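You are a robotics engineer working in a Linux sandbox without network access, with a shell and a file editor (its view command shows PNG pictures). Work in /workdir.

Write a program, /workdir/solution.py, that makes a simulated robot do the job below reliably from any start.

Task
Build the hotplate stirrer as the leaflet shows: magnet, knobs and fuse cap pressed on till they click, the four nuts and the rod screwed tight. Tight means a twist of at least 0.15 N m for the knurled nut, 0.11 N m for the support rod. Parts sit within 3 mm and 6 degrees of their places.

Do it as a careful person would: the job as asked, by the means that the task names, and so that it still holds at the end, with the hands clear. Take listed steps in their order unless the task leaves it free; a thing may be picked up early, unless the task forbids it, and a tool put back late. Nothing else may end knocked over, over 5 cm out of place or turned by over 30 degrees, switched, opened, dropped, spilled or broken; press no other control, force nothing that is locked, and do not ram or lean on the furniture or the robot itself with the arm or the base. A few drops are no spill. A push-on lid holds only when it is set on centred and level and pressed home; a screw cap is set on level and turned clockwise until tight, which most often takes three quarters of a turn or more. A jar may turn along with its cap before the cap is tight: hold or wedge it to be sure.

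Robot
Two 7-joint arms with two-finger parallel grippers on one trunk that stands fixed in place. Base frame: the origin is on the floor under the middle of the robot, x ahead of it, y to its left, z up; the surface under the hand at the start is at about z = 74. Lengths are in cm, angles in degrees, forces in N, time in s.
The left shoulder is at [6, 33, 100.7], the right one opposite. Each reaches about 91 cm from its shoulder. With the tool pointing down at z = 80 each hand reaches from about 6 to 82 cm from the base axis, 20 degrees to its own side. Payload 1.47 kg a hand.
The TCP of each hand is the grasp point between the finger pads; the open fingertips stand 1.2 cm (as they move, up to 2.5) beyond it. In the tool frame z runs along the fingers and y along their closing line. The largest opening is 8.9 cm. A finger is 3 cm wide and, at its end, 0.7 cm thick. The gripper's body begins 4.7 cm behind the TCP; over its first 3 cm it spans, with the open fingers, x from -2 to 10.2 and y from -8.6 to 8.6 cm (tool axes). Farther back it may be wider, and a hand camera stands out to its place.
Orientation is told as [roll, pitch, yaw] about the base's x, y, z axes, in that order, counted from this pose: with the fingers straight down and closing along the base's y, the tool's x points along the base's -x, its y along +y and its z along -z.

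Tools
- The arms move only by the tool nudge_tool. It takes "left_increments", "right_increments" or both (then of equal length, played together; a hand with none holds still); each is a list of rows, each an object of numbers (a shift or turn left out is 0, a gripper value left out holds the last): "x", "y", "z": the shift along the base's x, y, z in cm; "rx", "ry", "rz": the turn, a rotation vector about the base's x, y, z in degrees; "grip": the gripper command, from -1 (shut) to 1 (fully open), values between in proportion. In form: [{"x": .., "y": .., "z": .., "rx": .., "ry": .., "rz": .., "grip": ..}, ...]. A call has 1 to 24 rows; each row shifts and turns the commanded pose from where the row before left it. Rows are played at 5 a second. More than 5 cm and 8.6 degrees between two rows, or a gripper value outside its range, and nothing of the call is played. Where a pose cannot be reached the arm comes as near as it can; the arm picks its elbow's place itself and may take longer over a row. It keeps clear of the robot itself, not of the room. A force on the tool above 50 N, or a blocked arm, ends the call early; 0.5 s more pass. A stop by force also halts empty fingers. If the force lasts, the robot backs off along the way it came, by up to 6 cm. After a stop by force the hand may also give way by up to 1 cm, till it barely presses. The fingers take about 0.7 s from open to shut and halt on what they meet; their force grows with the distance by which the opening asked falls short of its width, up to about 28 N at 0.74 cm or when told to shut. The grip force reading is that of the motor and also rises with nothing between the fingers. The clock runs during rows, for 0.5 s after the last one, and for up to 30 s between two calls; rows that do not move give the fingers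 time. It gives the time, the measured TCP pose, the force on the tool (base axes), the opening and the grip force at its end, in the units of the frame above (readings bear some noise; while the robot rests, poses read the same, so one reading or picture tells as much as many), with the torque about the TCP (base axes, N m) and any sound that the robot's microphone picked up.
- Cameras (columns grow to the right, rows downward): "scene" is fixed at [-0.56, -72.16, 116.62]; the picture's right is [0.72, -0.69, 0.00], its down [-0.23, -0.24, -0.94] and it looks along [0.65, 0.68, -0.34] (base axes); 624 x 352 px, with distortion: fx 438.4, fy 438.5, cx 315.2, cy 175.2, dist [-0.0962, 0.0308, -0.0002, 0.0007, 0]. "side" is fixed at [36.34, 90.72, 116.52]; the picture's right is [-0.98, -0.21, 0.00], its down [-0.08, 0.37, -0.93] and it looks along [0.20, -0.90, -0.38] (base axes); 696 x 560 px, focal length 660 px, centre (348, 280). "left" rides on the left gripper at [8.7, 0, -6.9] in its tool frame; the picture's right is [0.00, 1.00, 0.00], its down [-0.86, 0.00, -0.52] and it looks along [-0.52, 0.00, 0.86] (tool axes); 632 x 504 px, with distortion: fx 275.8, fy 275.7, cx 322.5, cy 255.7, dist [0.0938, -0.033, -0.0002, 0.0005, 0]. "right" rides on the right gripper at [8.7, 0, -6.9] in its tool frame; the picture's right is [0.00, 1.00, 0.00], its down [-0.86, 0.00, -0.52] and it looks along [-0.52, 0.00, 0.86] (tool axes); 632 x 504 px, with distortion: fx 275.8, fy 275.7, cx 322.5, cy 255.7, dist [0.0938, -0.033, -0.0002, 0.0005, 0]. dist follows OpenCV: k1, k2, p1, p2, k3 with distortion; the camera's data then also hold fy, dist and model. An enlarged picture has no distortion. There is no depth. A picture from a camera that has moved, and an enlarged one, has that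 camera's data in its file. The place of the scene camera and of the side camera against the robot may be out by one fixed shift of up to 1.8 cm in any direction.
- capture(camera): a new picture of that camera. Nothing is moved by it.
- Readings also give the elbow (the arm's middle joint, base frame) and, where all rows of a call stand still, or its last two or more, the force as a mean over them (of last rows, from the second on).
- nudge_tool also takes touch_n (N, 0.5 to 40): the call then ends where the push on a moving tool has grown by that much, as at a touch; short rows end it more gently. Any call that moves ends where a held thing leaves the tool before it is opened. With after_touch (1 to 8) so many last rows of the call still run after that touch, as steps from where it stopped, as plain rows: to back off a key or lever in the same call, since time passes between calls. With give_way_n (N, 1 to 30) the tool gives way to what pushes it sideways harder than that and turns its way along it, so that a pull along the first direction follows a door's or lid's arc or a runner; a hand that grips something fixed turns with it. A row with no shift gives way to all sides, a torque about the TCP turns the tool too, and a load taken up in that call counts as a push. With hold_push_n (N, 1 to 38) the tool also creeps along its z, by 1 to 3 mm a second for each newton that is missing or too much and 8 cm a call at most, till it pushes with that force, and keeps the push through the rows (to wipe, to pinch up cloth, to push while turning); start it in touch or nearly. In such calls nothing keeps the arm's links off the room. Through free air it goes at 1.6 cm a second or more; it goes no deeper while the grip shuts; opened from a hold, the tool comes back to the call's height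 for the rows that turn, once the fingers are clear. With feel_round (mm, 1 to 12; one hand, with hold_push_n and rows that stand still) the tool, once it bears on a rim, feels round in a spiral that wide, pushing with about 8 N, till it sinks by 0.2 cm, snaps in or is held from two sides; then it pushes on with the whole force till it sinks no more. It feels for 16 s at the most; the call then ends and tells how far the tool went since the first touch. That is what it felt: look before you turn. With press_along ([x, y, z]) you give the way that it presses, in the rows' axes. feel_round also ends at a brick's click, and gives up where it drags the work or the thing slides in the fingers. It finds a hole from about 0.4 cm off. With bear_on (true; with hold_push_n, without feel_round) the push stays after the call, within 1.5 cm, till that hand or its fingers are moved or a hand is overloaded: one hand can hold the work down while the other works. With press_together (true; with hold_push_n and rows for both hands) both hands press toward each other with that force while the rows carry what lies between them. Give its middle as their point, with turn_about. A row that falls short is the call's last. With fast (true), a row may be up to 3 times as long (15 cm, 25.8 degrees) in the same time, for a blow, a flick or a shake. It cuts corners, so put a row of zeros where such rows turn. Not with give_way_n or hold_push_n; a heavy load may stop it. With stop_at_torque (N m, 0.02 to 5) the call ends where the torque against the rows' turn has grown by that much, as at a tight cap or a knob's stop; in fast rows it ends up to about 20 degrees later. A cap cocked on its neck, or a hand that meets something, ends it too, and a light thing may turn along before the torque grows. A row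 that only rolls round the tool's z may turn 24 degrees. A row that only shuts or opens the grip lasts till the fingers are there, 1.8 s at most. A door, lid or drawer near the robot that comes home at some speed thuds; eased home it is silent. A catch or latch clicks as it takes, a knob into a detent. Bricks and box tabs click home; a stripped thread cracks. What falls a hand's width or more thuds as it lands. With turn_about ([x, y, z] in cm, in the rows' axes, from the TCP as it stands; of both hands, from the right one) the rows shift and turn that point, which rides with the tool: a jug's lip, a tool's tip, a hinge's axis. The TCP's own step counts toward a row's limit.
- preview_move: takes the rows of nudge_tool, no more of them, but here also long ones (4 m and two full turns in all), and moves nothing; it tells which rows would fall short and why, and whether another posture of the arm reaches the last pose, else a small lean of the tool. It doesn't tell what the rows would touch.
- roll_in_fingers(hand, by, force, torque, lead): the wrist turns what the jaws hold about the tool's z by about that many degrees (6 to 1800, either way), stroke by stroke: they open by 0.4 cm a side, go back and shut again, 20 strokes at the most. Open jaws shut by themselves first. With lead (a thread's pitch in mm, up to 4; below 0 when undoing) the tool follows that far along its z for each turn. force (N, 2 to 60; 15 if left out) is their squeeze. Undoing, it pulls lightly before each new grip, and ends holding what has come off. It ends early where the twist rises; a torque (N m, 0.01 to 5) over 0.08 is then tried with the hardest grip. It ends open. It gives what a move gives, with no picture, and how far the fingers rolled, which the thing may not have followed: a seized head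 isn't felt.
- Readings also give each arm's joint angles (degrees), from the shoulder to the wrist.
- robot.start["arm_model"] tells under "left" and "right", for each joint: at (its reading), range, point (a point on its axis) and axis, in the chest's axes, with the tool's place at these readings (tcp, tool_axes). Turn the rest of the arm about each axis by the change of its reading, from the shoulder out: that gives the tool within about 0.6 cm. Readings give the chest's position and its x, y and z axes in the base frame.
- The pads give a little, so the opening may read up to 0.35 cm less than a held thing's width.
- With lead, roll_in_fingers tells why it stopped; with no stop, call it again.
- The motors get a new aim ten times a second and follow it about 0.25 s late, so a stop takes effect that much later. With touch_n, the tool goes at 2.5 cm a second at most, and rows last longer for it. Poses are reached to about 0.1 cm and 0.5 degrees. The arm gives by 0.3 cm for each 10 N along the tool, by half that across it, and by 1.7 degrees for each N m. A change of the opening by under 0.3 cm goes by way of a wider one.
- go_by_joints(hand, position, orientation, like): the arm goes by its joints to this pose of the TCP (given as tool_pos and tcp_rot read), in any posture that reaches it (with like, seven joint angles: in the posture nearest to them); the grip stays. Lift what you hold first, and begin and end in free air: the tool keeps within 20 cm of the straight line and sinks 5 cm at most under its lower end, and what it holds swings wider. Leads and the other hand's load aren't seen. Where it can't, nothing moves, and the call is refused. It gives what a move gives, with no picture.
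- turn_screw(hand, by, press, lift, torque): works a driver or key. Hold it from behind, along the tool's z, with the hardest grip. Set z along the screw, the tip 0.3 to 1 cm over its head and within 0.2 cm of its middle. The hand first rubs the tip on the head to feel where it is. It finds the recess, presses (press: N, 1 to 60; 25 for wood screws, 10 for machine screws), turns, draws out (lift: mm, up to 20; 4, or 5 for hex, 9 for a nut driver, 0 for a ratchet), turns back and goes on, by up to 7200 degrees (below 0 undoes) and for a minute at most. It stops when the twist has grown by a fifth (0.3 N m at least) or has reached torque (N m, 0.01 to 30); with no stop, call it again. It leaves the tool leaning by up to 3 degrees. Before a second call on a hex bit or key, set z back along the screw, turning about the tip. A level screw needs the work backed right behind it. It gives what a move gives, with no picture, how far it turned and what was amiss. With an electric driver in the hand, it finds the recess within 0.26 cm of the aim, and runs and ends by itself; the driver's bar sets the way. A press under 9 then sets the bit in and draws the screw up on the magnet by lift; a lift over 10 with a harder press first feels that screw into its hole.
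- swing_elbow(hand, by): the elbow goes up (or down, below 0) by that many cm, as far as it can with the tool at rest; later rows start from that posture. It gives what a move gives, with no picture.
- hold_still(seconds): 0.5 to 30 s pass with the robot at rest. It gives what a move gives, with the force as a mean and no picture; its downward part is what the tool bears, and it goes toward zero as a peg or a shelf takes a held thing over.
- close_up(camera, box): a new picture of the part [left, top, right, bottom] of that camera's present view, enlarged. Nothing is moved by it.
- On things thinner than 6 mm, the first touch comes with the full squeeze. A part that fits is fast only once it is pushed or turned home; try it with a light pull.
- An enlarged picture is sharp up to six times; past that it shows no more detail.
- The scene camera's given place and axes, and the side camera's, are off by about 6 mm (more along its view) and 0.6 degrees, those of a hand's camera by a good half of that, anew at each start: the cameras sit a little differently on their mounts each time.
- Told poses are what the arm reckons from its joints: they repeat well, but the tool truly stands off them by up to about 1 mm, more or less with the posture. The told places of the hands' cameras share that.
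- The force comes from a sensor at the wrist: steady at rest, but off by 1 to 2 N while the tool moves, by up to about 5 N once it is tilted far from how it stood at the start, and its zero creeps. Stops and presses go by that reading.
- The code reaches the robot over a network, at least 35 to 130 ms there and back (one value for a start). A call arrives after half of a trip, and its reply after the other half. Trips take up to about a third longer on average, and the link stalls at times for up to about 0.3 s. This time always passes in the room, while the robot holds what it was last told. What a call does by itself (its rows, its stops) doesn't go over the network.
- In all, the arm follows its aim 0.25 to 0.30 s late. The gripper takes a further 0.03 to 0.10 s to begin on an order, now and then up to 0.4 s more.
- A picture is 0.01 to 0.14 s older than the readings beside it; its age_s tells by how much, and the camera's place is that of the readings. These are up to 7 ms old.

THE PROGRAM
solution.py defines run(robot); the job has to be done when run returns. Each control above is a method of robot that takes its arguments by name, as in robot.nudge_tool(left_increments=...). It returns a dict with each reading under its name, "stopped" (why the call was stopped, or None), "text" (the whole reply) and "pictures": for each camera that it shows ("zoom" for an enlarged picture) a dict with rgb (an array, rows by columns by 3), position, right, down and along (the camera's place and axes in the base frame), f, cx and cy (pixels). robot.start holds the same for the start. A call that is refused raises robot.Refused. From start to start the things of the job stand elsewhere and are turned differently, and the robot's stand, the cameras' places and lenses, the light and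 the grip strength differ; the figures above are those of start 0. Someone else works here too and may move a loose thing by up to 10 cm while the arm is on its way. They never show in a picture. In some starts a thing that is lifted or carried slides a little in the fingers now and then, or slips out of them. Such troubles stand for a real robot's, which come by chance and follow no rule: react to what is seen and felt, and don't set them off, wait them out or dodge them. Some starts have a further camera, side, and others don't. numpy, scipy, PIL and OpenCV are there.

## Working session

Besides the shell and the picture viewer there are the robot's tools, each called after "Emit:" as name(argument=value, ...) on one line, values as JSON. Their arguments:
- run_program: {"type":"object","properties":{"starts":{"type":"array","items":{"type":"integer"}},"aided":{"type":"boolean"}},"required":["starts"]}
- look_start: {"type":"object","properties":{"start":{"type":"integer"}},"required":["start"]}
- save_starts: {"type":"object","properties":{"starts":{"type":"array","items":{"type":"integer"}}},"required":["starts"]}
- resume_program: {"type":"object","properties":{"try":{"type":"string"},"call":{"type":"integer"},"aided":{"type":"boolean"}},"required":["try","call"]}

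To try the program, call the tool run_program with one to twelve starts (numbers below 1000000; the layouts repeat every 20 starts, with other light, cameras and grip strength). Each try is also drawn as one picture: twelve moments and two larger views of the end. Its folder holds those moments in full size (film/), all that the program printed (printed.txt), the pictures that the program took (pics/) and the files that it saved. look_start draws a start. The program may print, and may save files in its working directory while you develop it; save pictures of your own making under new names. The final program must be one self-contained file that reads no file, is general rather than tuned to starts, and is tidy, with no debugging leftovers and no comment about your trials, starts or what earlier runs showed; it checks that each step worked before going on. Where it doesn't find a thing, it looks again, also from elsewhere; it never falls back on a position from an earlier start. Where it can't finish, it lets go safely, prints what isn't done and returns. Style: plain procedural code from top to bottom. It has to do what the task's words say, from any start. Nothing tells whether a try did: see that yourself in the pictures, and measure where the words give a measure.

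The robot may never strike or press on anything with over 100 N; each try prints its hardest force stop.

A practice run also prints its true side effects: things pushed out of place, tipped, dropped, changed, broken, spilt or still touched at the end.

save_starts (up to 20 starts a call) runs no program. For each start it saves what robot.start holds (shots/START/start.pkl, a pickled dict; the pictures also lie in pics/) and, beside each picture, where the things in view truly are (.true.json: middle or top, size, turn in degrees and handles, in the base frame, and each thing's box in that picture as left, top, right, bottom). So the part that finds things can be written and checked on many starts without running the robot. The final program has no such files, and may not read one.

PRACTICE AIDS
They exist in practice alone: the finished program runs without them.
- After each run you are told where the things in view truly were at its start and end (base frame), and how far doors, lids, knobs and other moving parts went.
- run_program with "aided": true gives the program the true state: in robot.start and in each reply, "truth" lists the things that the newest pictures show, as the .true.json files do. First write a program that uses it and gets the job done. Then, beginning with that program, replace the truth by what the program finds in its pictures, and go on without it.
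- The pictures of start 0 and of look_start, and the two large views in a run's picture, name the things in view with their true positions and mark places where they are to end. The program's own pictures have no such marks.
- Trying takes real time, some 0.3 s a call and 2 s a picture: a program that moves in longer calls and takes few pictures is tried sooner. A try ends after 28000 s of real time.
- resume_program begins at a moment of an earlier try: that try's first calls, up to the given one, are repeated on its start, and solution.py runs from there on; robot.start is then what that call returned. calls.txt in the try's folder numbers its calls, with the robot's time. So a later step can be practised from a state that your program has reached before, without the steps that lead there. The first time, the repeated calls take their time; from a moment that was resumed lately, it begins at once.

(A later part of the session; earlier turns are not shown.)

```bash
cd /workdir; cat src/00_head* src/10_shapes*
```

```text
"""Builds the hotplate stirrer from its leaflet, guided by the two hand cameras and the wrist force.

Lengths are in cm and angles in degrees. A pose is a 4 x 4 matrix in the base frame.
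"""
import re
from itertools import product

import cv2
import numpy as np
from scipy.spatial.transform import Rotation


# ---------------------------------------------------------------- shapes
# A shape stands on its origin, with z up. Its edges are rings (x, y, radius, z), frames (x0, x1, y0, y1, z, corner),
# lines (two ends) and the sides of its posts. Its solids are posts (x, y, radius, z0, z1) and blocks (x0 ... z1).
# step is the spacing of the points along its edges, rough how far the real edges may stray from them.
# The x of the housing, the board and the panel points to the stirrer's rear.

TABLE = 74.0
MAT = 0.6
HOLES = [(5.0, 5.0), (5.0, -5.0), (-5.0, 5.0), (-5.0, -5.0)]
STUDS = [(2.11 + x, y) for x, y in HOLES]
# The gripper's body, the box on its back and its camera, in the tool frame.
HAND_BLOCKS = [(-2, 2.2, -4.6, 4.6, -7.7, -4.7), (-3, 3, -4.6, 4.6, -14, -7.7), (-5, -3, -2.5, 2.5, -11.5, -7.3),
               (3, 6, -2, 2, -10.5, -7.5), (6, 10.2, -2.3, 2.3, -10, -5.9)]
SHAPES = {
    'hand': dict(blocks=HAND_BLOCKS + [(-1.6, 1.6, -3.8, 3.8, -3, 2.6), (-1.3, 1.3, -5.5, 5.5, -6.5, -2.4)],
                 posts=[(0, 0, 5.2, -30, -14)]),
    'housing': dict(
        step=0.5, rough=0.04,
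        frames=[(-12.86, 12.86, -7.76, 7.76, 5.75, 1.4), (-4.93, 9.49, -7.32, 7.32, 5.75, 0.9),
                (-12.33, -5.48, -7.32, 7.32, 5.75, 0.9)],
        rings=[(2.11, 0, 2.58, 2.29), (2.11, 0, 2.28, 2.29), (11.31, 5, 1.19, 7.1), (11.31, 5, 0.41, 7.1)]
        + [(x, y, 0.24, 9.32) for x, y in STUDS],
        posts=[(x, y, 0.3, 5.8, 9.3) for x, y in STUDS] + [(x, y, 0.88, 1.5, 5.8) for x, y in STUDS]
        + [(11.31, 5, 1.19, 5.8, 7.1), (11.31, -5, 1.07, 5.8, 7.3), (11.31, -5, 0.6, 7.3, 8.0)],
        blocks=[(-12.4, 12.4, 7.32, 7.76, 0, 5.72), (-12.4, 12.4, -7.76, -7.32, 0, 5.72),
                (-12.86, -12.33, -7.3, 7.3, 0, 5.72), (9.49, 12.86, -7.3, 7.3, 0, 5.72),
                (-5.48, -4.93, -7.3, 7.3, 0, 5.72), (-12.4, 12.4, -7.3, 7.3, 0, 1.4)]),
    'spacer': dict(
        step=0.12, rough=0.025, posts=[(0, 0, 0.8, 0, 2.0)],
        rings=[(0, 0, 0.8, 0.08), (0, 0, 0.78, 1.96), (0, 0, 0.35, 0.07), (0, 0, 0.35, 1.93)]),
    'nut': dict(
        step=0.12, rough=0.05, posts=[(0, 0, 1.08, 0, 1.0)],
        rings=[(0, 0, 1.03, 0.04), (0, 0, 1.03, 0.96), (0, 0, 0.33, 0.02), (0, 0, 0.33, 0.98)]),
    'red knob': dict(step=0.12, rough=0.07, posts=[(0, 0, 1.47, 0, 1.78)], rings=[(0, 0, 1.43, 0), (0, 0, 1.46, 1.75)]),
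    'cap': dict(step=0.1, rough=0.06, posts=[(0, 0, 1.03, 0, 2.0)], rings=[(0, 0, 1.0, 0), (0, 0, 1.02, 1.97)]),
    'magnet': dict(
        step=0.2, rough=0.03, posts=[(0, 0, 2.39, 0, 1.0)],
        rings=[(0, 0, 2.39, 0), (0, 0, 2.39, 1.0), (0, 0, 1.08, 1.0), (0, 0, 0.42, 1.0)]),
    'motor': dict(
        step=0.2, rough=0.03, posts=[(0, 0, 2.19, 0, 2.85), (0, 0, 0.25, 3.1, 4.1)],
        rings=[(0, 0, 2.19, z) for z in (0.2, 0.79, 2.18, 2.82)] + [(0, 0, 1.99, 3.03), (0, 0, 0.61, 3.11)]),
    'fuse': dict(step=0.06, rough=0.02, posts=[(0, 0, 0.31, 1.2, 3.15)], rings=[(0, 0, 0.24, 3.2), (0, 0, 0.31, 2.54)]),
    'rod': dict(
        step=0.3, rough=0.03, posts=[(0, 0, 0.5, 2.9, 21.1), (0, 0, 1.1, 1.3, 2.85)],
        rings=[(0, 0, 0.41, 21.2), (0, 0, 1.06, 2.9), (0, 0, 1.1, 1.3)]),
    'board': dict(
        step=0.3, rough=0.035,
        frames=[(-2.8, 2.8, -6.5, 6.5, 0.16, 0.4), (-0.885, 0.885, -1.78, 1.78, 1.98, 0.1), (1.55, 2.4, 2.2, 3.4, 1.0, 0.05)]
        + [(-1.29, 0.09, y - 0.69, y + 0.69, 1.15, 0.1) for y in (-4.62, 4.62)],
        rings=[(1.8, -5.57, 0.25, 0.16), (1.8, 5.57, 0.25, 0.16)],
        posts=[(-0.6, -4.62, 0.29, 1.15, 3.77), (-0.6, 4.62, 0.29, 1.15, 3.77)],
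        blocks=[(-2.8, 2.8, -6.5, 6.5, 0, 0.16), (-0.885, 0.885, -1.78, 1.78, 0.1, 1.98), (1.55, 2.4, 2.2, 3.4, 0.1, 1.0),
                (-1.29, 0.09, -5.31, -3.93, 0.1, 1.15), (-1.29, 0.09, 3.93, 5.31, 0.1, 1.15)]),
    'panel': dict(
        step=0.3, rough=0.035, frames=[(-3.8, 3.8, -7.59, 7.59, 0.33, 0.9), (-1.4, 1.13, -2.09, 2.09, 1.25, 0.2)],
        rings=[(-0.68, y, radius, 0.33) for y in (-4.6, 4.6) for radius in (1.76, 2.24)],
        blocks=[(-3.8, 3.8, -7.59, 7.59, 0, 0.33), (-1.3, 1.1, -2.09, 2.09, 0.3, 1.25)]),
    'shield': dict(
        step=0.4, rough=0.04, frames=[(-6.6, 6.6, -6.6, 6.6, 0.94, 0.3), (-6.6, 6.6, -6.6, 6.6, 0, 0.3)],
        rings=[(x, y, 0.36, 0.13) for x, y in HOLES],
        blocks=[(-6.6, 6.6, -6.6, 6.6, 0, 0.13), (-6.6, -6.45, -6.6, 6.6, 0, 0.94), (6.45, 6.6, -6.6, 6.6, 0, 0.94),
                (-6.6, 6.6, -6.6, -6.45, 0, 0.94), (-6.6, 6.6, 6.45, 6.6, 0, 0.94)]),
    'heater': dict(
        step=0.4, rough=0.04, frames=[(-6.3, 6.3, -6.3, 6.3, 0.34, 0.7)],
        rings=[(x, y, 0.366, 0.34) for x, y in HOLES] + [(0, 0, 0.99, 1.5), (0, 0, 4.19, 0.87), (0, 0, 2.56, 0.93)],
        posts=[(0, 0, 0.99, 0.34, 1.5)], blocks=[(-6.3, 6.3, -6.3, 6.3, 0, 0.34)]),
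    'top': dict(
        step=0.4, rough=0.05, frames=[(-6.79, 6.79, -6.79, 6.79, 2.3, 1.0), (-6.8, 6.8, -6.8, 6.8, 0, 1.0)],
        blocks=[(-6.8, 6.8, -6.8, 6.8, 0, 2.3)]),
    'parts mat': dict(
        step=0.7, rough=0.08,
        frames=[(-16.5, 16.5, -16.5, 16.5, MAT, 1.2), (0.7, 3.7, -12.1, -3.1, 1.4, 0.1), (9.6, 13.6, -11.1, -4.1, 1.4, 0.1)],
        posts=[(-4.9, y, 0.25, MAT, 1.3) for y in (11.9, 5.9, -0.1, -6.1)],
        blocks=[(-16.5, 16.5, -16.5, 16.5, 0, MAT), (0.7, 3.7, -12.1, -3.1, 0, 1.4), (9.6, 13.6, -11.1, -4.1, 0, 1.4)]),
    'plates mat': dict(
        step=0.7, rough=0.08, frames=[(-16.5, 16.5, -16.5, 16.5, MAT, 1.2)],
        posts=[(-4, -4.5, 0.77, MAT, 1.76), (-5.8, -12.5, 1.28, MAT, 1.9)],
        blocks=[(-16.5, 16.5, -16.5, 16.5, 0, MAT), (-12, -5, 5, 12, 0, 2.2), (5, 12, 5, 12, 0, 2.2), (5, 12, -12, -5, 0, 4.1)]),
    'tray': dict(step=0.7, rough=0.1, frames=[(-21.3, 21.3, -7, 7, MAT, 1.2)], blocks=[(-21.3, 21.3, -7, 7, 0, 2.2)]),
    'leaflet': dict(
        step=0.7, rough=0.1, lines=[(0, -21, 0.3, 0, 21, 0.3), (0, -21, 0.3, 15.4, -21, 28), (0, 21, 0.3, 15.4, 21, 28)],
        blocks=[(1.3 * i, 19, -21, 21, 0, 2.4 * (i + 1)) for i in range(13)]),
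}
SHAPES['blue knob'] = SHAPES['red knob']


def bounds_of(shape):
    """The block that holds all the solids of a shape."""
    solids = np.array(shape.get('blocks', []) + [(x - r, x + r, y - r, y + r, z0, z1) for x, y, r, z0, z1 in shape.get('posts', [])])
    return np.where([1, 0, 1, 0, 1, 0], solids.min(0), solids.max(0))


BOUNDS = {kind: bounds_of(shape) for kind, shape in SHAPES.items()}
```

```bash
cd /workdir; cat src/20_fit* src/30_find*
```

```text
# ---------------------------------------------------------------- poses

def turn(vector):
    """Rotation matrix of a rotation vector."""
    return Rotation.from_rotvec(np.array(vector, float), degrees=True).as_matrix()


def turn_vector(matrix):
    return Rotation.from_matrix(matrix).as_rotvec(degrees=True)


def pose_of(position, axes=np.eye(3)):
    pose = np.eye(4)
    pose[:3, :3], pose[:3, 3] = axes, position
    return pose


def flat_pose(x, y, z, yaw=0.0):
    return pose_of([x, y, z], turn([0, 0, yaw]))


def shifted(pose, shift):
    return pose_of(pose[:3, 3] + shift, pose[:3, :3])


def carry(pose, points):
    """Points given in the frame of a pose, in the base frame."""
    return np.asarray(points, float) @ pose[:3, :3].T + pose[:3, 3]


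def local(pose, points):
    """Points of the base frame, in the frame of a pose."""
    return (np.asarray(points, float) - pose[:3, 3]) @ pose[:3, :3]


def heading(vector):
    return np.degrees(np.arctan2(vector[1], vector[0]))


def direction(angle):
    return np.array([np.cos(np.radians(angle)), np.sin(np.radians(angle)), 0.0])


def tilt_of(pose):
    return np.degrees(np.arccos(np.clip(pose[2, 2], -1, 1)))


def wrapped(angle, period=360.0):
    return (angle + period / 2) % period - period / 2


def gap(a, b):
    """Distance of two points, seen from above."""
    return np.hypot(a[0] - b[0], a[1] - b[1])


def middle_of(kind, pose):
    return carry(pose, [0, 0, BOUNDS[kind][5] / 2])


def centred(kind, middle, axes):
    """The pose of a thing with these axes whose middle is at the given point."""
    return pose_of(middle - axes[:, 2] * BOUNDS[kind][5] / 2, axes)


def upright_along(axis):
    """Axes with z along the given one and y level."""
    return turn([0, 0, heading(axis)]) @ turn([0, np.degrees(np.arccos(np.clip(axis[2], -1, 1))), 0])


# ---------------------------------------------------------------- fitting shapes to pictures

def make_view(picture, mount_error=np.eye(4)):
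    """A picture with its camera's pose, corrected by how the camera really sits."""
    told = pose_of(picture['position'], np.column_stack([picture['right'], picture['down'], picture['along']]))
    told[:3, :3] = Rotation.from_matrix(told[:3, :3]).as_matrix()
    rgb = np.asarray(picture['rgb'], np.uint8)
    lab = cv2.cvtColor(rgb.astype(np.float32) / 255, cv2.COLOR_RGB2Lab) * np.float32([1, 1.3, 1.3])
    return dict(camera=told @ mount_error, f=picture['f'], centre=np.array([picture['cx'], picture['cy']]),
                rgb=rgb, lab=cv2.GaussianBlur(lab, (0, 0), 1.0), hidden_by=[])


def project(view, points):
    """Pixels of points, and the pixels that a cm spans there."""
    seen = local(view['camera'], points)
    scale = view['f'] / np.maximum(seen[..., 2], 1.0)
    return seen[..., :2] * scale[..., None] + view['centre'], scale


def on_level(view, pixels, z):
    """Where the rays through pixels meet the level z."""
    flat = (np.asarray(pixels, float) - view['centre']) / view['f']
    rays = np.concatenate([flat, np.ones_like(flat[..., :1])], -1) @ view['camera'][:3, :3].T
    eye = view['camera'][:3, 3]
    return eye + rays * ((z - eye[2]) / np.minimum(rays[..., 2:], -1e-3))


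def sample(image, pixels):
    """Image values at a two-dimensional array of pixels."""
    return cv2.remap(image, pixels.astype(np.float32), None, cv2.INTER_LINEAR, borderMode=cv2.BORDER_REPLICATE)


def in_picture(view, pixels, border=3):
    rows, columns = view['rgb'].shape[:2]
    return ((pixels > border) & (pixels < [columns - 1 - border, rows - 1 - border])).all(-1)


def behind(shape, pose, points, eye, margin):
    """Which points the solids of a shape, grown by a margin, hide from the eye."""
    start = local(pose, points)
    ray = local(pose, eye) - start + 1e-9
    length = np.linalg.norm(ray, axis=1)
    hidden = np.zeros(len(start), bool)
    for x0, x1, y0, y1, z0, z1 in shape.get('blocks', ()):
        a = (np.array([x0, y0, z0]) - margin - start) / ray
        b = (np.array([x1, y1, z1]) + margin - start) / ray
        enter = np.maximum(np.minimum(a, b).max(1), 0.3 / length)
        hidden |= enter < np.minimum(np.maximum(a, b).min(1), 1)
    for x, y, radius, z0, z1 in shape.get('posts', ()):
        off = start[:, :2] - [x, y]
        square = (ray[:, :2] ** 2).sum(1)
        middle = -(off * ray[:, :2]).sum(1) / square
        half = np.sqrt(np.maximum(middle ** 2 - ((off ** 2).sum(1) - (radius + margin) ** 2) / square, 0))
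        a, b = (z0 - margin - start[:, 2]) / ray[:, 2], (z1 + margin - start[:, 2]) / ray[:, 2]
        enter = np.maximum(np.maximum(middle - half, np.minimum(a, b)), 0.3 / length)
        hidden |= enter < np.minimum(np.minimum(middle + half, np.maximum(a, b)), 1)
    return hidden


def outline(shape, eye):
    """Points and tangents along all the edges of a shape, for an eye given in the shape's frame."""
    step = shape['step']
    lines = [(np.array(line[:3], float), np.array(line[3:], float)) for line in shape.get('lines', ())]
    points, tangents = [], []
    for x, y, radius, z in shape.get('rings', ()):
        angle = np.linspace(0, 2 * np.pi, max(16, int(6.3 * radius / step)), endpoint=False)
        points.append(np.column_stack([x + radius * np.cos(angle), y + radius * np.sin(angle), 0 * angle + z]))
        tangents.append(np.column_stack([-np.sin(angle), np.cos(angle), 0 * angle]))
    for x0, x1, y0, y1, z, corner in shape.get('frames', ()):
        lines += [(np.array([x0 + corner, y, z]), np.array([x1 - corner, y, z])) for y in (y0, y1)]
        lines += [(np.array([x, y0 + corner, z]), np.array([x, y1 - corner, z])) for x in (x0, x1)]
    for x, y, radius, z0, z1 in shape.get('posts', ()):
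        toward = eye[:2] - [x, y]
        spread = np.degrees(np.arccos(min(1.0, radius / (np.hypot(*toward) + 1e-6))))
        for side in (-1, 1):
            foot = np.array([x, y, 0]) + radius * direction(heading(toward) + side * spread)
            lines.append((foot + [0, 0, z0], foot + [0, 0, z1]))
    for a, b in lines:
        count = max(3, int(np.linalg.norm(b - a) / step))
        points.append(a + np.outer((np.arange(count) + 0.5) / count, b - a))
        tangents.append(np.tile((b - a) / np.linalg.norm(b - a), (count, 1)))
    return np.concatenate(points), np.concatenate(tangents)


def visible_edges(view, shape, pose):
    """The edge points of a shape that a view can show, in the base frame, with their normals in the picture."""
    eye = view['camera'][:3, 3]
    points, tangents = outline(shape, local(pose, eye))
    points, tangents = carry(pose, points), tangents @ pose[:3, :3].T
    pixels = project(view, points)[0]
    shown = in_picture(view, pixels) & ~behind(shape, pose, points, eye, -0.03)
    for other, other_pose in view['hidden_by']:
        shown &= ~behind(other, other_pose, points, eye, 0.1)
    along = project(view, points + 0.01 * tangents)[0] - pixels
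    normals = along[:, ::-1] * [1, -1] / (np.linalg.norm(along, axis=1, keepdims=True) + 1e-12)
    return points[shown], normals[shown], shown


def nearest_edges(view, points, normals, reach):
    """For each point, how far along its normal the likeliest edge lies (cm), and how clear that edge is (0 to 1)."""
    pixels, scale = project(view, points)
    half = int(np.clip(2 * reach * np.median(scale), 3, 60))
    steps = np.arange(-half - 1, half + 2)
    line = pixels[:, None] + steps[:, None] * normals[:, None]
    across = 1.5 * normals[:, None, ::-1] * [1, -1]
    profile = (sample(view['lab'], line - across) + sample(view['lab'], line) + sample(view['lab'], line + across)) / 3
    slope = np.linalg.norm(profile[:, 2:] - profile[:, :-2], axis=2) / 2
    before, here, after = slope[:, :-2], slope[:, 1:-1], slope[:, 2:]
    nearness = np.exp(-0.5 * (steps[2:-2] / np.maximum(reach * scale, 1.5)[:, None]) ** 2)
    merit = np.where((here >= before) & (here > after), here / (here + 1.5) * nearness, 0)
    pick = np.arange(len(points)), merit.argmax(1)
    bend = np.maximum(2 * here[pick] - before[pick] - after[pick], 1e-6)
    offset = steps[2:-2][pick[1]] + np.clip((after[pick] - before[pick]) / (2 * bend), -0.5, 0.5)
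    clear = np.clip((here[pick] - 0.25) / 0.6, 0, 1) * (merit[pick] > 0)
    return offset / scale, clear


def fit(views, shape, guess, slack, reach=0.3, axes=np.eye(3)):
    """Moves a shape onto the edges in the views. Gives its pose, and the share of its edges that were found.

    slack tells how far the pose may be off the guess: three shifts and three turns, along the given axes.
    """
    pose = guess.copy()
    frame = np.kron(np.eye(2), axes.T)
    stiffness = frame.T @ np.diag(1 / np.r_[slack[:3], np.radians(slack[3:])] ** 2) @ frame
    found = []
    for width in np.r_[np.geomspace(reach, shape['rough'], 7), [shape['rough']] * 2]:
        strain = np.r_[pose[:3, 3] - guess[:3, 3], np.radians(turn_vector(pose[:3, :3] @ guess[:3, :3].T))]
        matrix, vector, found = stiffness.copy(), -stiffness @ strain, []
        for view in views:
            points, normals, _ = visible_edges(view, shape, pose)
            if len(points) < 6:
                continue
            offset, clear = nearest_edges(view, points, normals, width)
            seen = local(view['camera'], points)
            push = np.column_stack([normals, -(normals * seen[:, :2]).sum(1) / seen[:, 2]]) @ view['camera'][:3, :3].T
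            rows = np.column_stack([push, np.cross(points - pose[:3, 3], push)])
            grain = max(shape['rough'], 0.8 / np.median(project(view, points)[1]))
            weight = clear / (1 + (offset / max(width, grain)) ** 2) ** 2 / (1.5 * grain) ** 2
            matrix += rows.T @ (rows * weight[:, None])
            vector += rows.T @ (weight * offset)
            found += list(clear * (np.abs(offset) < 1.3 * grain))
        step = np.linalg.solve(matrix, vector)
        pose = pose_of(pose[:3, 3] + step[:3], turn(np.degrees(step[3:])) @ pose[:3, :3])
    return pose, (np.mean(found) if len(found) >= 15 else 0.0)


def edge_field(view, blur):
    """The direction of the edges at each pixel, as a doubled angle, smeared over some pixels."""
    lab = cv2.GaussianBlur(view['lab'], (0, 0), max(0.5, blur / 3))
    dx, dy = cv2.Sobel(lab, -1, 1, 0, scale=0.125), cv2.Sobel(lab, -1, 0, 1, scale=0.125)
    xx, yy, xy = (dx * dx).sum(2), (dy * dy).sum(2), (dx * dy).sum(2)
    field = np.dstack([xx - yy, 2 * xy]) / (xx + yy + 0.5)[..., None]
    return cv2.GaussianBlur(field, (0, 0), blur)


def scan(view, shape, guesses, span, step):
    """Slides each guess over a level grid; gives the best place of each as (score, pose)."""
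    scale = project(view, guesses[0][:3, 3])[1]
    field = edge_field(view, max(0.7, 0.5 * step * scale))
    ticks = np.arange(-span, span + step / 2, step)
    shifts = np.array([[x, y, 0] for x in ticks for y in ticks])
    results = []
    for guess in guesses:
        points, normals, _ = visible_edges(view, shape, guess)
        if len(points) < 10:
            results.append((0.0, guess))
            continue
        few = slice(None, None, 1 + len(points) // 200)
        points, normals = points[few], normals[few]
        pixels = project(view, points + shifts[:, None])[0]
        doubled = np.column_stack([normals[:, 0] ** 2 - normals[:, 1] ** 2, 2 * normals[:, 0] * normals[:, 1]])
        scores = ((sample(field, pixels) * doubled).sum(2) * in_picture(view, pixels)).mean(1)
        results.append((scores.max(), shifted(guess, shifts[scores.argmax()])))
    return results


def best_of(results, count):
    """The poses of the best few (score, pose) pairs."""
    return [pose for _, pose in sorted(results, key=lambda result: -result[0])[:count]]


def scan_together(views, shape, guesses, span, step):
    """Scans every view, and sets each guess where the rays to its best places meet."""
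    middle = np.array([0, 0, bounds_of(shape)[5] / 2])
    results = []
    for guess, found in zip(guesses, zip(*[scan(view, shape, guesses, span, step) for view in views])):
        matrix = np.diag([0, 0, 0.002])
        vector = matrix @ carry(guess, middle)
        for view, (_, pose) in zip(views, found):
            ray = carry(pose, middle) - view['camera'][:3, 3]
            across = np.eye(3) - np.outer(ray, ray) / (ray @ ray)
            matrix, vector = matrix + across, vector + across @ carry(pose, middle)
        shift = np.linalg.solve(matrix, vector) - carry(guess, middle)
        results.append((np.mean([score for score, _ in found]), shifted(guess, shift)))
    return results


# ---------------------------------------------------------------- finding things in pictures

# The ranges of L, a and b that a colour has once the light is evened out.
COLOURS = {
    'table': ((45, -4, 8), (80, 4, 17)), 'mat': ((36, -4, -9), (62, 3, -1.5)), 'paper': ((48, -6, -1), (100, 3, 7.5)),
    'white': ((72, -6, -3), (100, 4, 10.5)), 'black': ((0, -4, -7), (32, 5, 5)), 'red': ((15, 24, 5), (70, 90, 42)),
    'blue': ((10, -10, -90), (70, 40, -24)), 'gold': ((20, -9, 19), (100, 18, 90)), 'green': ((15, -90, 7), (70, -16, 60)),
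    'teal': ((3, -25, -7), (60, -4.5, 6)), 'bright': ((69, -6, 1), (100, 4, 11))}

# For each kind: its colour, how high over the table that lies, and the ranges of its patch's narrow and wide side.
PATCHES = {
    'housing': ('teal', 3.5, (13, 26), (20, 38)),
    'board': ('green', 1.2, (4, 7.5), (9, 15.5)), 'panel': ('white', 1.2, (6, 9.5), (11, 17.5)),
    'magnet': ('black', 1.1, (4.1, 5.8), (4.3, 7)),
    'red knob': ('red', 1.3, (2.2, 4), (2.7, 6)), 'blue knob': ('blue', 1.3, (2.2, 4), (2.7, 6)),
    'nut': ('gold', 0.9, (1.1, 2.9), (1.8, 4)), 'cap': ('black', 1.3, (1.7, 3.1), (1.9, 5)),
    'spacer': ('bright', 1.8, (0.8, 2.3), (1.1, 4.2))}

# Where the other things belong on their mat.
ON_MAT = {'top': (8.5, -8.5, 2.2), 'shield': (-8.5, 8.5, 2.2), 'heater': (8.5, 8.5, 2.2), 'rod': (-5.8, -12.5, MAT),
          'fuse': (-4.0, -4.5, MAT)}

# The smallest turn about its z after which a thing is the same again; 0 for round things.
SYMMETRY = {'housing': 360, 'board': 360, 'panel': 360, 'shield': 90, 'heater': 90, 'top': 90}
REVERSIBLE = ('spacer', 'nut')

CHART = np.stack(np.meshgrid(np.arange(10, 120, 0.5), np.arange(-85, 85, 0.5), TABLE + 0.3, indexing='ij'), -1)[:, :, 0]


def tip_reach(width):
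    """How far the fingertips stand beyond the TCP at an opening."""
    return np.sqrt(5.5 ** 2 - (width / 2 - 0.89) ** 2) - 2.96


def finger_shape(width):
    """Both fingers in the tool frame, with the edges that the hand's camera sees."""
    tip, lines, blocks = tip_reach(width), [], []
    for side in (-1, 1):
        y = lambda beyond: side * (width / 2 + beyond)
        lines += [(1.567, y(0.7), tip - 0.15, 1.567, y(0.7), tip - 1.0), (1.567, y(0.25), tip, 1.567, y(0.55), tip),
                  (1.1, y(0), tip + 0.12, -1.1, y(0), tip + 0.12), (-1.474, y(0), tip - 0.5, -1.474, y(0), tip - 3.4),
                  (0.76, y(1.4), tip - 1.5, 0.76, y(1.4), tip - 3.0)]
        for half, thick, start, end in ((1.55, 0.7, 3.6, 0), (0.8, 1.4, 4.5, 1.0), (1.0, 2.5, 5.5, 3.4)):
            blocks.append((-half, half, *sorted((y(0), y(thick))), tip - start, tip - end))
        blocks.append((-1.3, 1.3, *sorted((side * 1.0, side * (4.5 + 0.4 * width))), -6.5, tip - 5.0))
    return dict(step=0.1, rough=0.02, lines=lines, blocks=blocks)


def camera_error(view, width):
    """How a hand's camera sits off its told place, from a view of the fingers given in the tool frame."""
    shape = dict(finger_shape(width), blocks=[])
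    guesses = scan(view, shape, [pose_of([0, 0, z]) for z in np.arange(-1.2, 1.25, 0.1)], 1.3, 0.06)
    fits = [fit([view], shape, guess, [0.4, 0.4, 0.4, 0.3, 0.3, 0.3], 0.08) for guess in best_of(guesses, 4)]
    seen, support = max(fits, key=lambda result: result[1])
    # The pads' visible edges lie a little behind the ends of the fingers.
    true_camera = shifted(np.linalg.inv(seen) @ view['camera'], [-0.03, 0, -0.28])
    return np.linalg.inv(view['camera']) @ true_camera, support


def table_tint(views):
    """The table's colour in one camera, scaled to a green of 1."""
    pixels = np.concatenate([cv2.blur(view['rgb'], (5, 5))[::4, ::4].reshape(-1, 3) for view in views]).astype(float)
    warmth = (pixels[:, 0] - pixels[:, 2]) / (pixels.sum(1) + 1)
    pale = (pixels.min(1) > 60) & (warmth < 0.17)
    warm = pixels[pale & (warmth > np.percentile(warmth[pale], 85))]
    return np.median(warm / warm[:, 1:2], 0).astype(np.float32)


def sort_colours(view, tint):
    """Adds to a view the mask of each colour, and the mask of all that the hand does not cover."""
    rows, columns = view['rgb'].shape[:2]
    grid = np.stack(np.meshgrid(np.arange(2, columns, 4), np.arange(2, rows, 4)), -1)
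    ground = on_level(view, grid, TABLE).reshape(-1, 3)
    covered = behind(*view['hidden_by'][0], ground, view['camera'][:3, 3], 0.25).reshape(grid.shape[:2])
    view['open'] = cv2.resize(np.uint8(~covered), (columns, rows), interpolation=cv2.INTER_NEAREST)
    rgb = cv2.GaussianBlur(view['rgb'].astype(np.float32), (0, 0), 0.7) / tint
    ratios, green = rgb[..., ::2] / (rgb[..., 1:2] + 0.5), rgb[..., 1]
    table = (np.abs(ratios - 1).max(2) < 0.035) * (green > 60) * view['open']
    mat = (np.abs(ratios - [0.89, 1.21]).max(2) < 0.035) * (green > 45) * view['open'] * 0.1
    sums = np.dstack([green * (table + mat / 0.74) + 0.015, table + mat + 0.0001]).astype(np.float32)
    sums = cv2.resize(cv2.GaussianBlur(cv2.resize(sums, (40, 32), interpolation=cv2.INTER_AREA), (0, 0), 4), (columns, rows))
    even = rgb * (sums[..., 1] / sums[..., 0])[..., None] * np.float32([170, 160, 140]) / 255
    lab = cv2.cvtColor(np.clip(even, 0, 1), cv2.COLOR_RGB2Lab)
    view['masks'] = {name: ((lab >= low) & (lab <= high)).all(2) * view['open'] for name, (low, high) in COLOURS.items()}
    view['warmth'] = lab[..., 2]
    view['masks']['bright'] &= lab[..., 0] > cv2.medianBlur(np.uint8(lab[..., 0]), 31) + 7


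def patches_of(view, kind):
    """The middle of each patch in a view that has the colour and the size of a kind."""
    colour, height, narrow, wide = PATCHES[kind]
    size = 9 if kind == 'housing' else 3
    mask = cv2.morphologyEx(view['masks'][colour], cv2.MORPH_CLOSE, np.ones((size, size), np.uint8))
    cv2.drawContours(mask, cv2.findContours(mask, cv2.RETR_EXTERNAL, cv2.CHAIN_APPROX_NONE)[0], -1, 1, -1)
    mask = cv2.morphologyEx(mask, cv2.MORPH_OPEN, np.ones((5, 5) if narrow[0] > 1.5 else (3, 3), np.uint8))
    found = []
    for contour in cv2.findContours(mask, cv2.RETR_EXTERNAL, cv2.CHAIN_APPROX_NONE)[0]:
        points = on_level(view, contour[:, 0], TABLE + height)[:, :2].astype(np.float32)
        (x, y), (a, b), angle = cv2.minAreaRect(points)
        sized = narrow[0] < min(a, b) < narrow[1] and wide[0] < max(a, b) < wide[1]
        if sized and cv2.contourArea(points) > 0.45 * a * b and gap((x, y), view['camera'][:3, 3]) < 60:
            found.append(np.array([x, y, TABLE + height]))
    return found


def motors_in(view):
    """The middle of each place in a view that has the motor's outline, with brass in the centre."""
    places = CHART[::12, ::12].reshape(-1, 3)
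    places = places[in_picture(view, project(view, places)[0], -20) & (gap(places.T, view['camera'][:3, 3]) < 55)]
    spots = [[0, 0, 3.1]] + [1.4 * direction(way) + [0, 0, 3.0] for way in range(0, 360, 45)]
    found = []
    for pose in best_of(scan(view, SHAPES['motor'], [pose_of(place) for place in places], 3.1, 0.2), 10):
        warmth = sample(cv2.blur(view['warmth'], (3, 3)), project(view, carry(pose, spots))[0][None])[0]
        if warmth[0] > np.median(warmth[1:]) + 3 and np.median(warmth[1:]) < 4:
            found.append(middle_of('motor', pose))
    return found


def chart_of(views):
    """For table, mat and paper: in what share of the views each cell of the chart has that colour."""
    sums = 0
    for view in views:
        pixels = project(view, CHART)[0]
        layers = np.dstack([view['masks'][name] for name in ('table', 'mat', 'paper')] + [view['open']])
        sums = sums + sample(layers.astype(np.float32), pixels) * in_picture(view, pixels)[..., None]
    return dict(zip(('table', 'mat', 'paper'), np.moveaxis(sums[..., :3] / np.maximum(sums[..., 3:], 0.5), 2, 0)))


def best_rectangle(chart, colour, depth, width, allowed):
    """The pose at which a rectangle of a colour stands out best from the table, and how well (0 to 1)."""
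    best = (None, 0.0)
    for yaw in range(-20, 21, 2):
        cells = local(flat_pose(0, 0, 0, yaw), np.stack(np.meshgrid(*[np.arange(-26, 26.1, 0.5)] * 2, 0, indexing='ij'), -1))
        outside = (np.abs(cells[:, :, 0, :2]) - [depth / 2, width / 2]).max(2)
        kernel = -np.sign(outside) * (np.abs(outside) < 2)
        scores = cv2.filter2D(chart[colour] - chart['table'], -1, kernel / np.abs(kernel).sum(), borderType=cv2.BORDER_CONSTANT)
        cell = np.unravel_index((scores * allowed).argmax(), scores.shape)
        if scores[cell] > best[1]:
            best = (flat_pose(*CHART[cell][:2], TABLE, yaw), scores[cell])
    return best


def stances(kind):
    """The ways in which a loose thing may be turned."""
    if kind in SYMMETRY:
        return [turn([0, 0, yaw]) for yaw in range(0, SYMMETRY[kind], 4)]
    steepest = 0 if kind in ('fuse', 'rod') else 36 if kind in ('motor', 'magnet') else 90
    return [turn([0, 0, way]) @ turn([0, tilt, 0]) for tilt in range(0, steepest + 1, 18)
            for way in np.linspace(0, 360, max(1, int(20 * np.sin(np.radians(tilt)))), endpoint=False)]


def measure(views, kind, middle, span, ways=None):
    """The pose of a thing whose middle lies within a span of the given point, and the share of its edges found."""
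    shape = SHAPES[kind]
    step = max(0.6 * shape['step'], span / 15)
    guesses = [centred(kind, middle, axes) for axes in ways or stances(kind)]
    guesses = best_of(scan_together(views, shape, guesses, span, step), 4)
    stands = kind in ('housing', 'fuse', 'rod')
    if not stands:
        tips = [np.eye(3)] + [turn(7 * direction(way)) for way in range(0, 360, 60)]
        guesses = [centred(kind, middle_of(kind, guess), tip @ guess[:3, :3]) for guess in guesses for tip in tips]
        guesses = best_of(scan_together(views, shape, guesses, 0.8, max(0.08, 0.5 * shape['step'])), 4)
    slack = [0.7, 0.7, 0.7, 0.2, 0.2, 4] if stands else [0.7, 0.7, 0.7, 10, 10, 10]
    fits = [fit(views, shape, guess, slack, 1.3 * step) for guess in guesses]
    pose, support = max(fits, key=lambda result: result[1])
    if tilt_of(pose) < (1.5 if kind in SYMMETRY else 4):
        level = centred(kind, middle_of(kind, pose), turn([0, 0, heading(pose[:3, 0])]))
        pose, support = fit(views, shape, level, [0.2, 0.2, 0.2, 0.01, 0.01, 2], 0.1)
    return pose, support


def covered(things, view, point, margin=0.15):
    """Whether a known thing other than a mat stands at a point, or in front of it."""
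    eye = view['camera'][:3, 3]
    beyond = point + (point - eye) * 0.9 / np.linalg.norm(point - eye)
    return any(behind(dict(blocks=[BOUNDS[thing['kind']]]) if thing['kind'] in SYMMETRY else SHAPES[thing['kind']],
                      thing['pose'], [beyond], eye, margin)[0] for thing in things if not thing['kind'].endswith('mat'))


def showing(views, point, count):
    """The few views that show a point largest."""
    def size(view):
        pixel, scale = project(view, point)
        shown = in_picture(view, pixel, 2 * scale) and view['open'][int(pixel[1]), int(pixel[0])]
        return -scale * shown
    return [view for view in sorted(views, key=size)[:count] if size(view) < 0]


def hints_of(view, kind, things):
    """The points in a view at which the middle of a thing of a kind may lie."""
    if kind in PATCHES:
        hints = patches_of(view, kind)
    elif kind in ON_MAT:
        mats = [thing['pose'] for thing in things if thing['kind'] == 'plates mat']
        hints = [middle_of(kind, mat @ pose_of(ON_MAT[kind])) for mat in mats]
    else:
        hints = motors_in(view)
    return [hint for hint in hints if kind in ON_MAT or not covered(things, view, hint)]


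def sightings(views, kind, things):
    """The poses at which things of a kind seem to be, apart from the known things; the likeliest first."""
    radius = BOUNDS[kind][1]
    groups = []
    for view in views:
        for hint in hints_of(view, kind, things):
            group = next((group for group in groups if gap(group[0][1], hint) < radius + 0.8), None)
            if group is None:
                groups.append(group := [])
            group.append((project(view, hint)[1] ** 2, hint))
    results = []
    for group in groups:
        weights, hints = zip(*group)
        middle = np.average(hints, 0, weights)
        seen_in = showing(views, middle, 3)
        if not seen_in:
            continue
        if radius > 2 or kind == 'rod':
            pose, merit = measure(seen_in, kind, middle, 3.0 if kind == 'housing' else 1.5)
        else:
            pose = centred(kind, middle, np.eye(3))
            merit = min(1.0, sum(weights) / sum(project(view, middle)[1] ** 2 for view in seen_in)) + 0.01 * len(hints)
        if merit > 0.3 and pose[2, 3] > TABLE - 1.2:
            results.append((merit, pose))
    return sorted(results, key=lambda result: -result[0])


def find_furniture(views, chart):
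    """The mats, the trays and the leaflet, as far as the views show them."""
    x, y = CHART[..., 0], CHART[..., 1]
    things = []
    for kind, colour, depth, width, allowed in (
            ('plates mat', 'mat', 33, 33, (x > 35) & (y > 5)), ('parts mat', 'mat', 33, 33, (x > 35) & (y < -5)),
            ('tray', 'mat', 42.6, 14, (x > 55) & (y > 35)), ('tray', 'mat', 42.6, 14, (x > 55) & (y < -35)),
            ('leaflet', 'paper', 12, 42, (x > 60) & (x < 104) & (np.abs(y) < 25))):
        pose, contrast = best_rectangle(chart, colour, depth, width, allowed)
        if contrast > 0.25:
            pose = pose @ pose_of([-depth / 2 if kind == 'leaflet' else 0, 0, 0])
            things.append(dict(kind=kind, pose=fit(views, SHAPES[kind], pose, [1.5, 1.5, 0.01, 0.01, 0.01, 3], 1.0)[0]))
    return things
```

```bash
cd /workdir; cat src/40_room* src/50_move*
```

```text
# ---------------------------------------------------------------- reach and room

SIDE = {'left': 1, 'right': -1}
OTHER = {'left': 'right', 'right': 'left'}
DOWN = np.diag([-1.0, 1.0, -1.0])
ARM_LENGTH, WRIST_OFFSET, HAND_LENGTH = 64.9, 7.6, 24.7


def wrist_of(job, hand, tool):
    """The middle of the wrist, which stands off the tool's axis toward the shoulder."""
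    shoulder = local(tool, job['shoulder'][hand])
    return carry(tool, WRIST_OFFSET * direction(heading(shoulder)) - [0, 0, HAND_LENGTH])


def spare_reach(job, hand, tool):
    """By how much the arm could stretch further; below 0 where it is too short, or too folded."""
    stretch = np.linalg.norm(wrist_of(job, hand, tool) - job['shoulder'][hand])
    return min(ARM_LENGTH - stretch, stretch - 18)


def winding(job, hand, tool):
    """How far the last joint is turned: between its stops near 5 and 355, where the camera is toward the shoulder."""
    return SIDE[hand] * heading(local(tool, job['shoulder'][hand])) % 360


def pointing_down(job, hand, position, wound, lean=0.0):
    """A tool pose with a given winding, leaning away from the shoulder."""
    away = heading(position - job['shoulder'][hand])
    return pose_of(position, turn(-lean * direction(away + 90)) @ turn([0, 0, away + SIDE[hand] * wound]) @ DOWN)


def surface(shape, step, margin):
    """Points on the solids of a shape, each with the margin that it needs as a fourth number."""
    ticks = lambda a, b: np.linspace(a, b, 2 + int((b - a) / step))
    points = []
    for x0, x1, y0, y1, z0, z1 in shape.get('blocks', ()):
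        grid = np.stack(np.meshgrid(ticks(x0, x1), ticks(y0, y1), ticks(z0, z1)), -1).reshape(-1, 3)
        points += list(grid[((grid == [x0, y0, z0]) | (grid == [x1, y1, z1])).any(1)])
    for x, y, radius, z0, z1 in shape.get('posts', ()):
        points += [radius * direction(way) + [x, y, z] for way in range(0, 360, 30) for z in ticks(z0, z1)]
    return np.column_stack([points, np.full(len(points), margin)])


def hand_points(width):
    """Points all over a hand at an opening, in the tool frame."""
    blocks = finger_shape(width)['blocks']
    wrist = [[0, 0, -z, 5.2] for z in range(15, 28, 2)]
    return np.vstack([surface(dict(blocks=blocks[0::4] + blocks[1::4]), 0.45, 0.07),
                      surface(dict(blocks=blocks[2::4] + blocks[3::4]), 0.9, 0.3),
                      surface(dict(blocks=HAND_BLOCKS), 1.3, 0.7), wrist])


def distance_to(shape, points):
    """How far points, given in the frame of a shape, lie outside its solids."""
    overs = [np.maximum(np.array(block[0::2]) - points, points - block[1::2]) for block in shape.get('blocks', ())]
    overs += [np.column_stack([gap(points.T, (x, y)) - radius, np.maximum(z0 - points[:, 2], points[:, 2] - z1)])
              for x, y, radius, z0, z1 in shape.get('posts', ())]
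    return np.min([np.linalg.norm(np.maximum(over, 0), axis=1) + np.minimum(over.max(1), 0) for over in overs], 0)


def room_at(things, points, margins):
    """How much room each point has to the table and the things, beyond its margin; 2 cm at the most."""
    room = np.minimum(points[:, 2] - TABLE - margins, 2.0)
    for thing in things:
        shape, inner = SHAPES[thing['kind']], local(thing['pose'], points)
        bounds = BOUNDS[thing['kind']]
        near = np.maximum(bounds[0::2] - inner, inner - bounds[1::2]).max(1) < margins + 2
        if near.any():
            room[near] = np.minimum(room[near], distance_to(shape, inner[near]) - margins[near])
    return room


def arm_room(job, hand, tool, points, things):
    """The room of points given in the tool frame, and of the forearm."""
    wrist = wrist_of(job, hand, tool)
    along = job['shoulder'][hand] + [0, 0, 10] - wrist
    forearm = wrist + np.outer(np.arange(0, 30, 3), along / np.linalg.norm(along))
    return room_at(things, np.vstack([carry(tool, points[:, :3]), forearm]), np.r_[points[:, 3], np.full(len(forearm), 5.5)])


def ground_at(job, places):
    """The height of the table or of the mats, with all that is fixed on them, under each place."""
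    heights = np.full(len(places), TABLE)
    for thing in things_of(job, 'plates mat', 'parts mat', 'tray'):
        shape, (x, y, _) = SHAPES[thing['kind']], local(thing['pose'], places).T
        for x0, x1, y0, y1, _, top in shape['blocks'] + [(a - r, a + r, b - r, b + r, 0, z) for a, b, r, _, z in shape.get('posts', ())]:
            heights = np.maximum(heights, (TABLE + top) * ((x > x0) & (x < x1) & (y > y0) & (y < y1)))
    return heights


def things_of(job, *kinds):
    return [thing for thing in job['things'] if thing['kind'] in kinds]


def all_but(job, subject):
    return [thing for thing in job['things'] if thing is not subject]


# ---------------------------------------------------------------- moving and looking

def note(job, reply):
    """Keeps the readings of a reply, and whether the last click heard was one that holds."""
    job['read'].update({name: value for name, value in reply.items() if name.startswith(('left_', 'right_'))})
    for sound in re.findall(r'snap|pop', ' '.join(line for line in reply['text'].split('\n') if line.startswith('heard'))):
        job['clicked'] = sound == 'snap'
    return reply


def tool_of(job, hand):
    axes = Rotation.from_euler('xyz', job['read'][hand + '_tcp_rot'], degrees=True).as_matrix() @ DOWN
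    return pose_of(job['read'][hand + '_tool_pos'], axes)


def width_of(job, hand):
    return float(np.clip(job['read'][hand + '_width'], 0, 8.88))


def grip_row(width):
    return {'grip': float(np.clip(width / 4.44 - 1, -1, 1))}


def held_by(job, hand):
    return job['held'] if job['held'] and job['held']['hand'] == hand else None


def play(job, hand, rows, **options):
    """Plays any number of rows. Tells whether they were stopped, and raises where a carried thing is lost."""
    held = held_by(job, hand)
    for done in range(0, len(rows), 24):
        reply = note(job, job['robot'].nudge_tool(**{hand + '_increments': rows[done:done + 24]}, **options))
        if held:
            held['thing']['pose'] = tool_of(job, hand) @ held['pose']
            if width_of(job, hand) < held['width'] - 0.3 or 'left the tool' in (reply['stopped'] or ''):
                job['held'] = None
                raise RuntimeError(f"the {held['thing']['kind']} has left the fingers")
        if reply['stopped']:
            return True
    return False


def rows_along(poses):
    steps = [np.r_[b[:3, 3] - a[:3, 3], turn_vector(b[:3, :3] @ a[:3, :3].T)] for a, b in zip(poses, poses[1:])]
    return [dict(zip(('x', 'y', 'z', 'rx', 'ry', 'rz'), map(float, step))) for step in steps]


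def between(start, goal, step, angle=8.0, roll=None):
    """The poses on the straight way to a goal. The tool rolls about its z by the amount nearest to the given one."""
    swing = np.cross(start[:3, 2], goal[:3, 2])
    swing = swing / (np.linalg.norm(swing) + 1e-9) * np.degrees(np.arccos(np.clip(start[:3, 2] @ goal[:3, 2], -1, 1)))
    least = heading((turn(swing) @ start[:3, :3]).T @ goal[:3, 0])
    roll = least if roll is None else roll + wrapped(least - roll)
    shift = goal[:3, 3] - start[:3, 3]
    count = int(max(1, np.ceil(np.linalg.norm(shift) / step), np.ceil(np.hypot(roll, np.linalg.norm(swing)) / angle)))
    return [pose_of(start[:3, 3] + share * shift, turn(share * swing) @ start[:3, :3] @ turn([0, 0, share * roll]))
            for share in np.arange(1, count + 1) / count]


def move_to(job, hand, goal, step=2.0, angle=6.0, **options):
    start = tool_of(job, hand)
    return play(job, hand, rows_along([start] + between(start, goal, step, angle)), **options)


def shift_by(job, hand, shift, step=2.0, **options):
    count = int(np.clip(np.ceil(np.linalg.norm(shift) / step), 1, 24))
    return play(job, hand, [dict(zip('xyz', map(float, np.array(shift) / count)))] * count, **options)


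def settle(job, hand, goal, point=(0, 0, 0)):
    """Brings the tool to a pose, and a point of its frame above all, as nearly as the arm can."""
    for _ in range(3):
        tool = tool_of(job, hand)
        if np.linalg.norm(carry(tool, point) - carry(goal, point)) < 0.06 and off_by(tool, goal) < 0.13:
            break
        move_to(job, hand, goal)


def within_reach(job, hand, tool):
    """A pose, drawn in toward the shoulder as far as the arm's length asks."""
    for _ in range(3):
        inward = (job['shoulder'][hand] - wrist_of(job, hand, tool)) * [1, 1, 0]
        lack = np.linalg.norm(job['shoulder'][hand] - wrist_of(job, hand, tool)) - ARM_LENGTH + 0.8
        tool = shifted(tool, max(lack, 0) * inward / np.linalg.norm(inward))
    return tool


def off_by(pose, goal):
    """How far a pose is off its goal; a degree counts as 2 mm."""
    return np.linalg.norm(pose[:3, 3] - goal[:3, 3]) + 0.2 * np.linalg.norm(turn_vector(pose[:3, :3] @ goal[:3, :3].T))


def wound_now(job, hand):
    """The hand's present winding. It lies beyond 0 or 360 where the elbow is swung to make up for it."""
    last_joint = job['read'][hand + '_joint angles'][6] + 180
    return last_joint + wrapped(winding(job, hand, tool_of(job, hand)) - last_joint)


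def route(job, hand, goal, width, roll):
    """The legs of a free way to a pose: straight, or else up and across, and then down, at the lowest clear height."""
    start, held = tool_of(job, hand), held_by(job, hand)
    points = np.vstack([hand_points(opening) for opening in {width_of(job, hand), width}])
    if held:
        load = surface(SHAPES[held['thing']['kind']], 1.0, 0.2)
        points = np.vstack([points, np.column_stack([carry(held['pose'], load[:, :3]), load[:, 3]])])
    things = all_but(job, held and held['thing']) + [dict(kind='hand', pose=tool_of(job, OTHER[hand]))]
    for height in [0] + list(np.arange(max(start[2, 3], goal[2, 3]), 116, 2.5)):
        up, over = [shifted(end, [0, 0, max(0, height - end[2, 3])]) for end in (start, goal)]
        across = [within_reach(job, hand, pose) for pose in between(up, over, 3.0, 7.5, roll)]
        if all(arm_room(job, hand, pose, points, things).min() > 1.0 for pose in across[:None if height else -1]):
            break
    rise = [within_reach(job, hand, pose) for pose in between(start, up, 3.0)] if up[2, 3] > start[2, 3] else []
    if over[2, 3] <= goal[2, 3]:
        return [rise + rise[-1:] + across + [goal]]
    return [rise + rise[-1:] + across, [within_reach(job, hand, pose) for pose in between(over, goal, 2.5)] + [goal]]


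def follow(job, hand, poses, width=None):
    """Moves through some poses. Tells whether the tool got to the last one."""
    rows = rows_along([tool_of(job, hand)] + poses)
    if width is not None:
        rows[min(2, len(rows) - 1)].update(grip_row(width))
    if play(job, hand, rows):
        raise RuntimeError(f'the {hand} arm met something')
    return off_by(tool_of(job, hand), poses[-1]) < 1.0


def cramped(job, hand):
    """Whether the shoulder has turned over, or the elbow has sunk to one side."""
    joints = job['read'][hand + '_joint angles']
    inward = -SIDE[hand] * heading(tool_of(job, hand)[:3, 3] - job['shoulder'][hand])
    return abs(joints[0] - inward) > 80 or abs(joints[4]) > 80


def rest_pose(job, hand, outward=25.0, wound=100.0, height=104.0):
    place = job['shoulder'][hand] * [1, 1, 0] + 56 * direction(SIDE[hand] * outward) + [0, 0, height]
    return pointing_down(job, hand, place, wound)


def ease(job, hand, goal):
    """Rises over all things, and swings the arm into its plain posture, elbow on top, on the way to a goal."""
    held, tool = held_by(job, hand), tool_of(job, hand)
    tops = [carry(thing['pose'], [0, 0, BOUNDS[thing['kind']][5]])[2] for thing in all_but(job, held and held['thing'])
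            if thing['kind'] in COUNTS]
    height = max([96] + tops) + 8 if not held else max(104, max(tops) + 6 + np.linalg.norm(held['pose'][:3, 3]))
    if tool[2, 3] < height - 1:
        follow(job, hand, [within_reach(job, hand, pose) for pose in between(tool, shifted(tool, [0, 0, height - tool[2, 3]]), 3.0)])
    outward, wound = SIDE[hand] * heading(goal[:3, 3] - job['shoulder'][hand]), np.clip(winding(job, hand, goal), 15, 345)
    pose = rest_pose(job, hand, outward, wound, height)
    orientation = Rotation.from_matrix(pose[:3, :3] @ DOWN).as_euler('xyz', degrees=True)
    like = [float(angle) for angle in (-outward, 20, 0, 85, 0, 75, wound - 180)]
    note(job, job['robot'].go_by_joints(hand=hand, position=pose[:3, 3].tolist(), orientation=orientation.tolist(), like=like))


def travel(job, hand, goal, width=None):
    """Goes to a pose through free air, and sets the opening on the way."""
    for again in (False, True):
        if again or cramped(job, hand):
            ease(job, hand, goal)
        roll = SIDE[hand] * (wound_now(job, hand) - winding(job, hand, goal))
        legs = route(job, hand, goal, width or width_of(job, hand), roll)
        if all(follow(job, hand, leg, width) and (again or not cramped(job, hand)) for leg in legs):
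            return
    raise RuntimeError(f'the {hand} arm did not get to {goal[:3, 3].round()}')


def park(job, hand):
    goal = rest_pose(job, hand, wound=np.clip(wound_now(job, hand), 30, 330))
    if gap(tool_of(job, hand)[:3, 3], goal[:3, 3]) > 3:
        travel(job, hand, goal)


def take_turn(job, hand):
    """Gets the other hand out of this one's way."""
    job['hand'] = OTHER[hand]
    park(job, OTHER[hand])
    job['hand'] = hand


def look(job, hand, middle=None, radius=None, subject=None):
    """A view from a hand's camera: all of it, or enlarged round a point. It knows what may hide the subject."""
    lens = job['lens'][hand]
    size = np.array(lens['rgb'].shape[1::-1], float)
    centre, half = size / 2, size / 2
    if middle is not None:
        seen = local(tool_of(job, hand) @ job['camera'][hand] @ job['camera_error'][hand], middle)
        flat = seen[:2] / max(seen[2], 1.0)
        half = half * np.clip(2 * lens['f'] * radius / max(seen[2], 1.0) / size[1], 1 / 6, 1)
        centre = np.clip(lens['f'] * flat * (1 + lens['dist'][0] * min(flat @ flat, 1)) + [lens['cx'], lens['cy']], half, size - half)
    box = np.clip(np.r_[centre - half, centre + half].round(), 0, np.r_[size, size])
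    picture = note(job, job['robot'].close_up(camera=hand, box=[int(edge) for edge in box]))['pictures']['zoom']
    view = make_view(picture, job['camera_error'][hand])
    view['tool'] = make_view(picture)['camera'] @ np.linalg.inv(job['camera'][hand])
    own = dict(blocks=finger_shape(width_of(job, hand))['blocks'] + HAND_BLOCKS[:2])
    near = [thing for thing in all_but(job, subject) if middle is None or gap(thing['pose'][:3, 3], middle) < radius + 16]
    view['hidden_by'] = [(own, view['tool'])] + [(SHAPES[thing['kind']], thing['pose']) for thing in near
                                                 if not thing['kind'].endswith('mat')]
    return view


def viewpoints(job, hand, thing, distance):
    """Two free tool poses from which the hand's camera sees a thing well, and from different sides."""
    middle = middle_of(thing['kind'], thing['pose'])
    bounds = BOUNDS[thing['kind']]
    marks = carry(thing['pose'], [[0.7 * x, 0.7 * y, 0.3 + 0.6 * z] for x in bounds[:2] for y in bounds[2:4] for z in bounds[4:]])
    others = [other for other in all_but(job, thing) if gap(other['pose'][:3, 3], middle) < 22 and other['pose'][2, 3] < middle[2] + 9]
    options = []
    for lean, back, wound in product((0, 25, 50), (0, 7, 14), range(20 + 10 * (job['setbacks'] % 3), 341, 30)):
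        tool = pointing_down(job, hand, middle, wound, lean) @ pose_of([0, 0, -distance - back])
        if spare_reach(job, hand, tool) > 2:
            eye = (tool @ job['camera'][hand])[:3, 3]
            hidden = np.any([behind(SHAPES[other['kind']], other['pose'], marks, eye, 0.1) for other in others] or [[False]], 0)
            options.append((lean / 30 + back / 7 + 4 * hidden.mean(), wound, eye, tool))
    points, chosen = hand_points(width_of(job, hand)), []
    last_wound, last_eye = wound_now(job, hand), np.zeros(3)
    for _ in range(2):
        for _, wound, eye, tool in sorted(options, key=lambda option: option[0] + abs(option[1] - last_wound) / 200):
            if np.linalg.norm(eye - last_eye) > 7 and arm_room(job, hand, tool, points, job['things']).min() > 1.2:
                chosen.append(tool)
                last_wound, last_eye = wound, eye
                break
    return chosen
```

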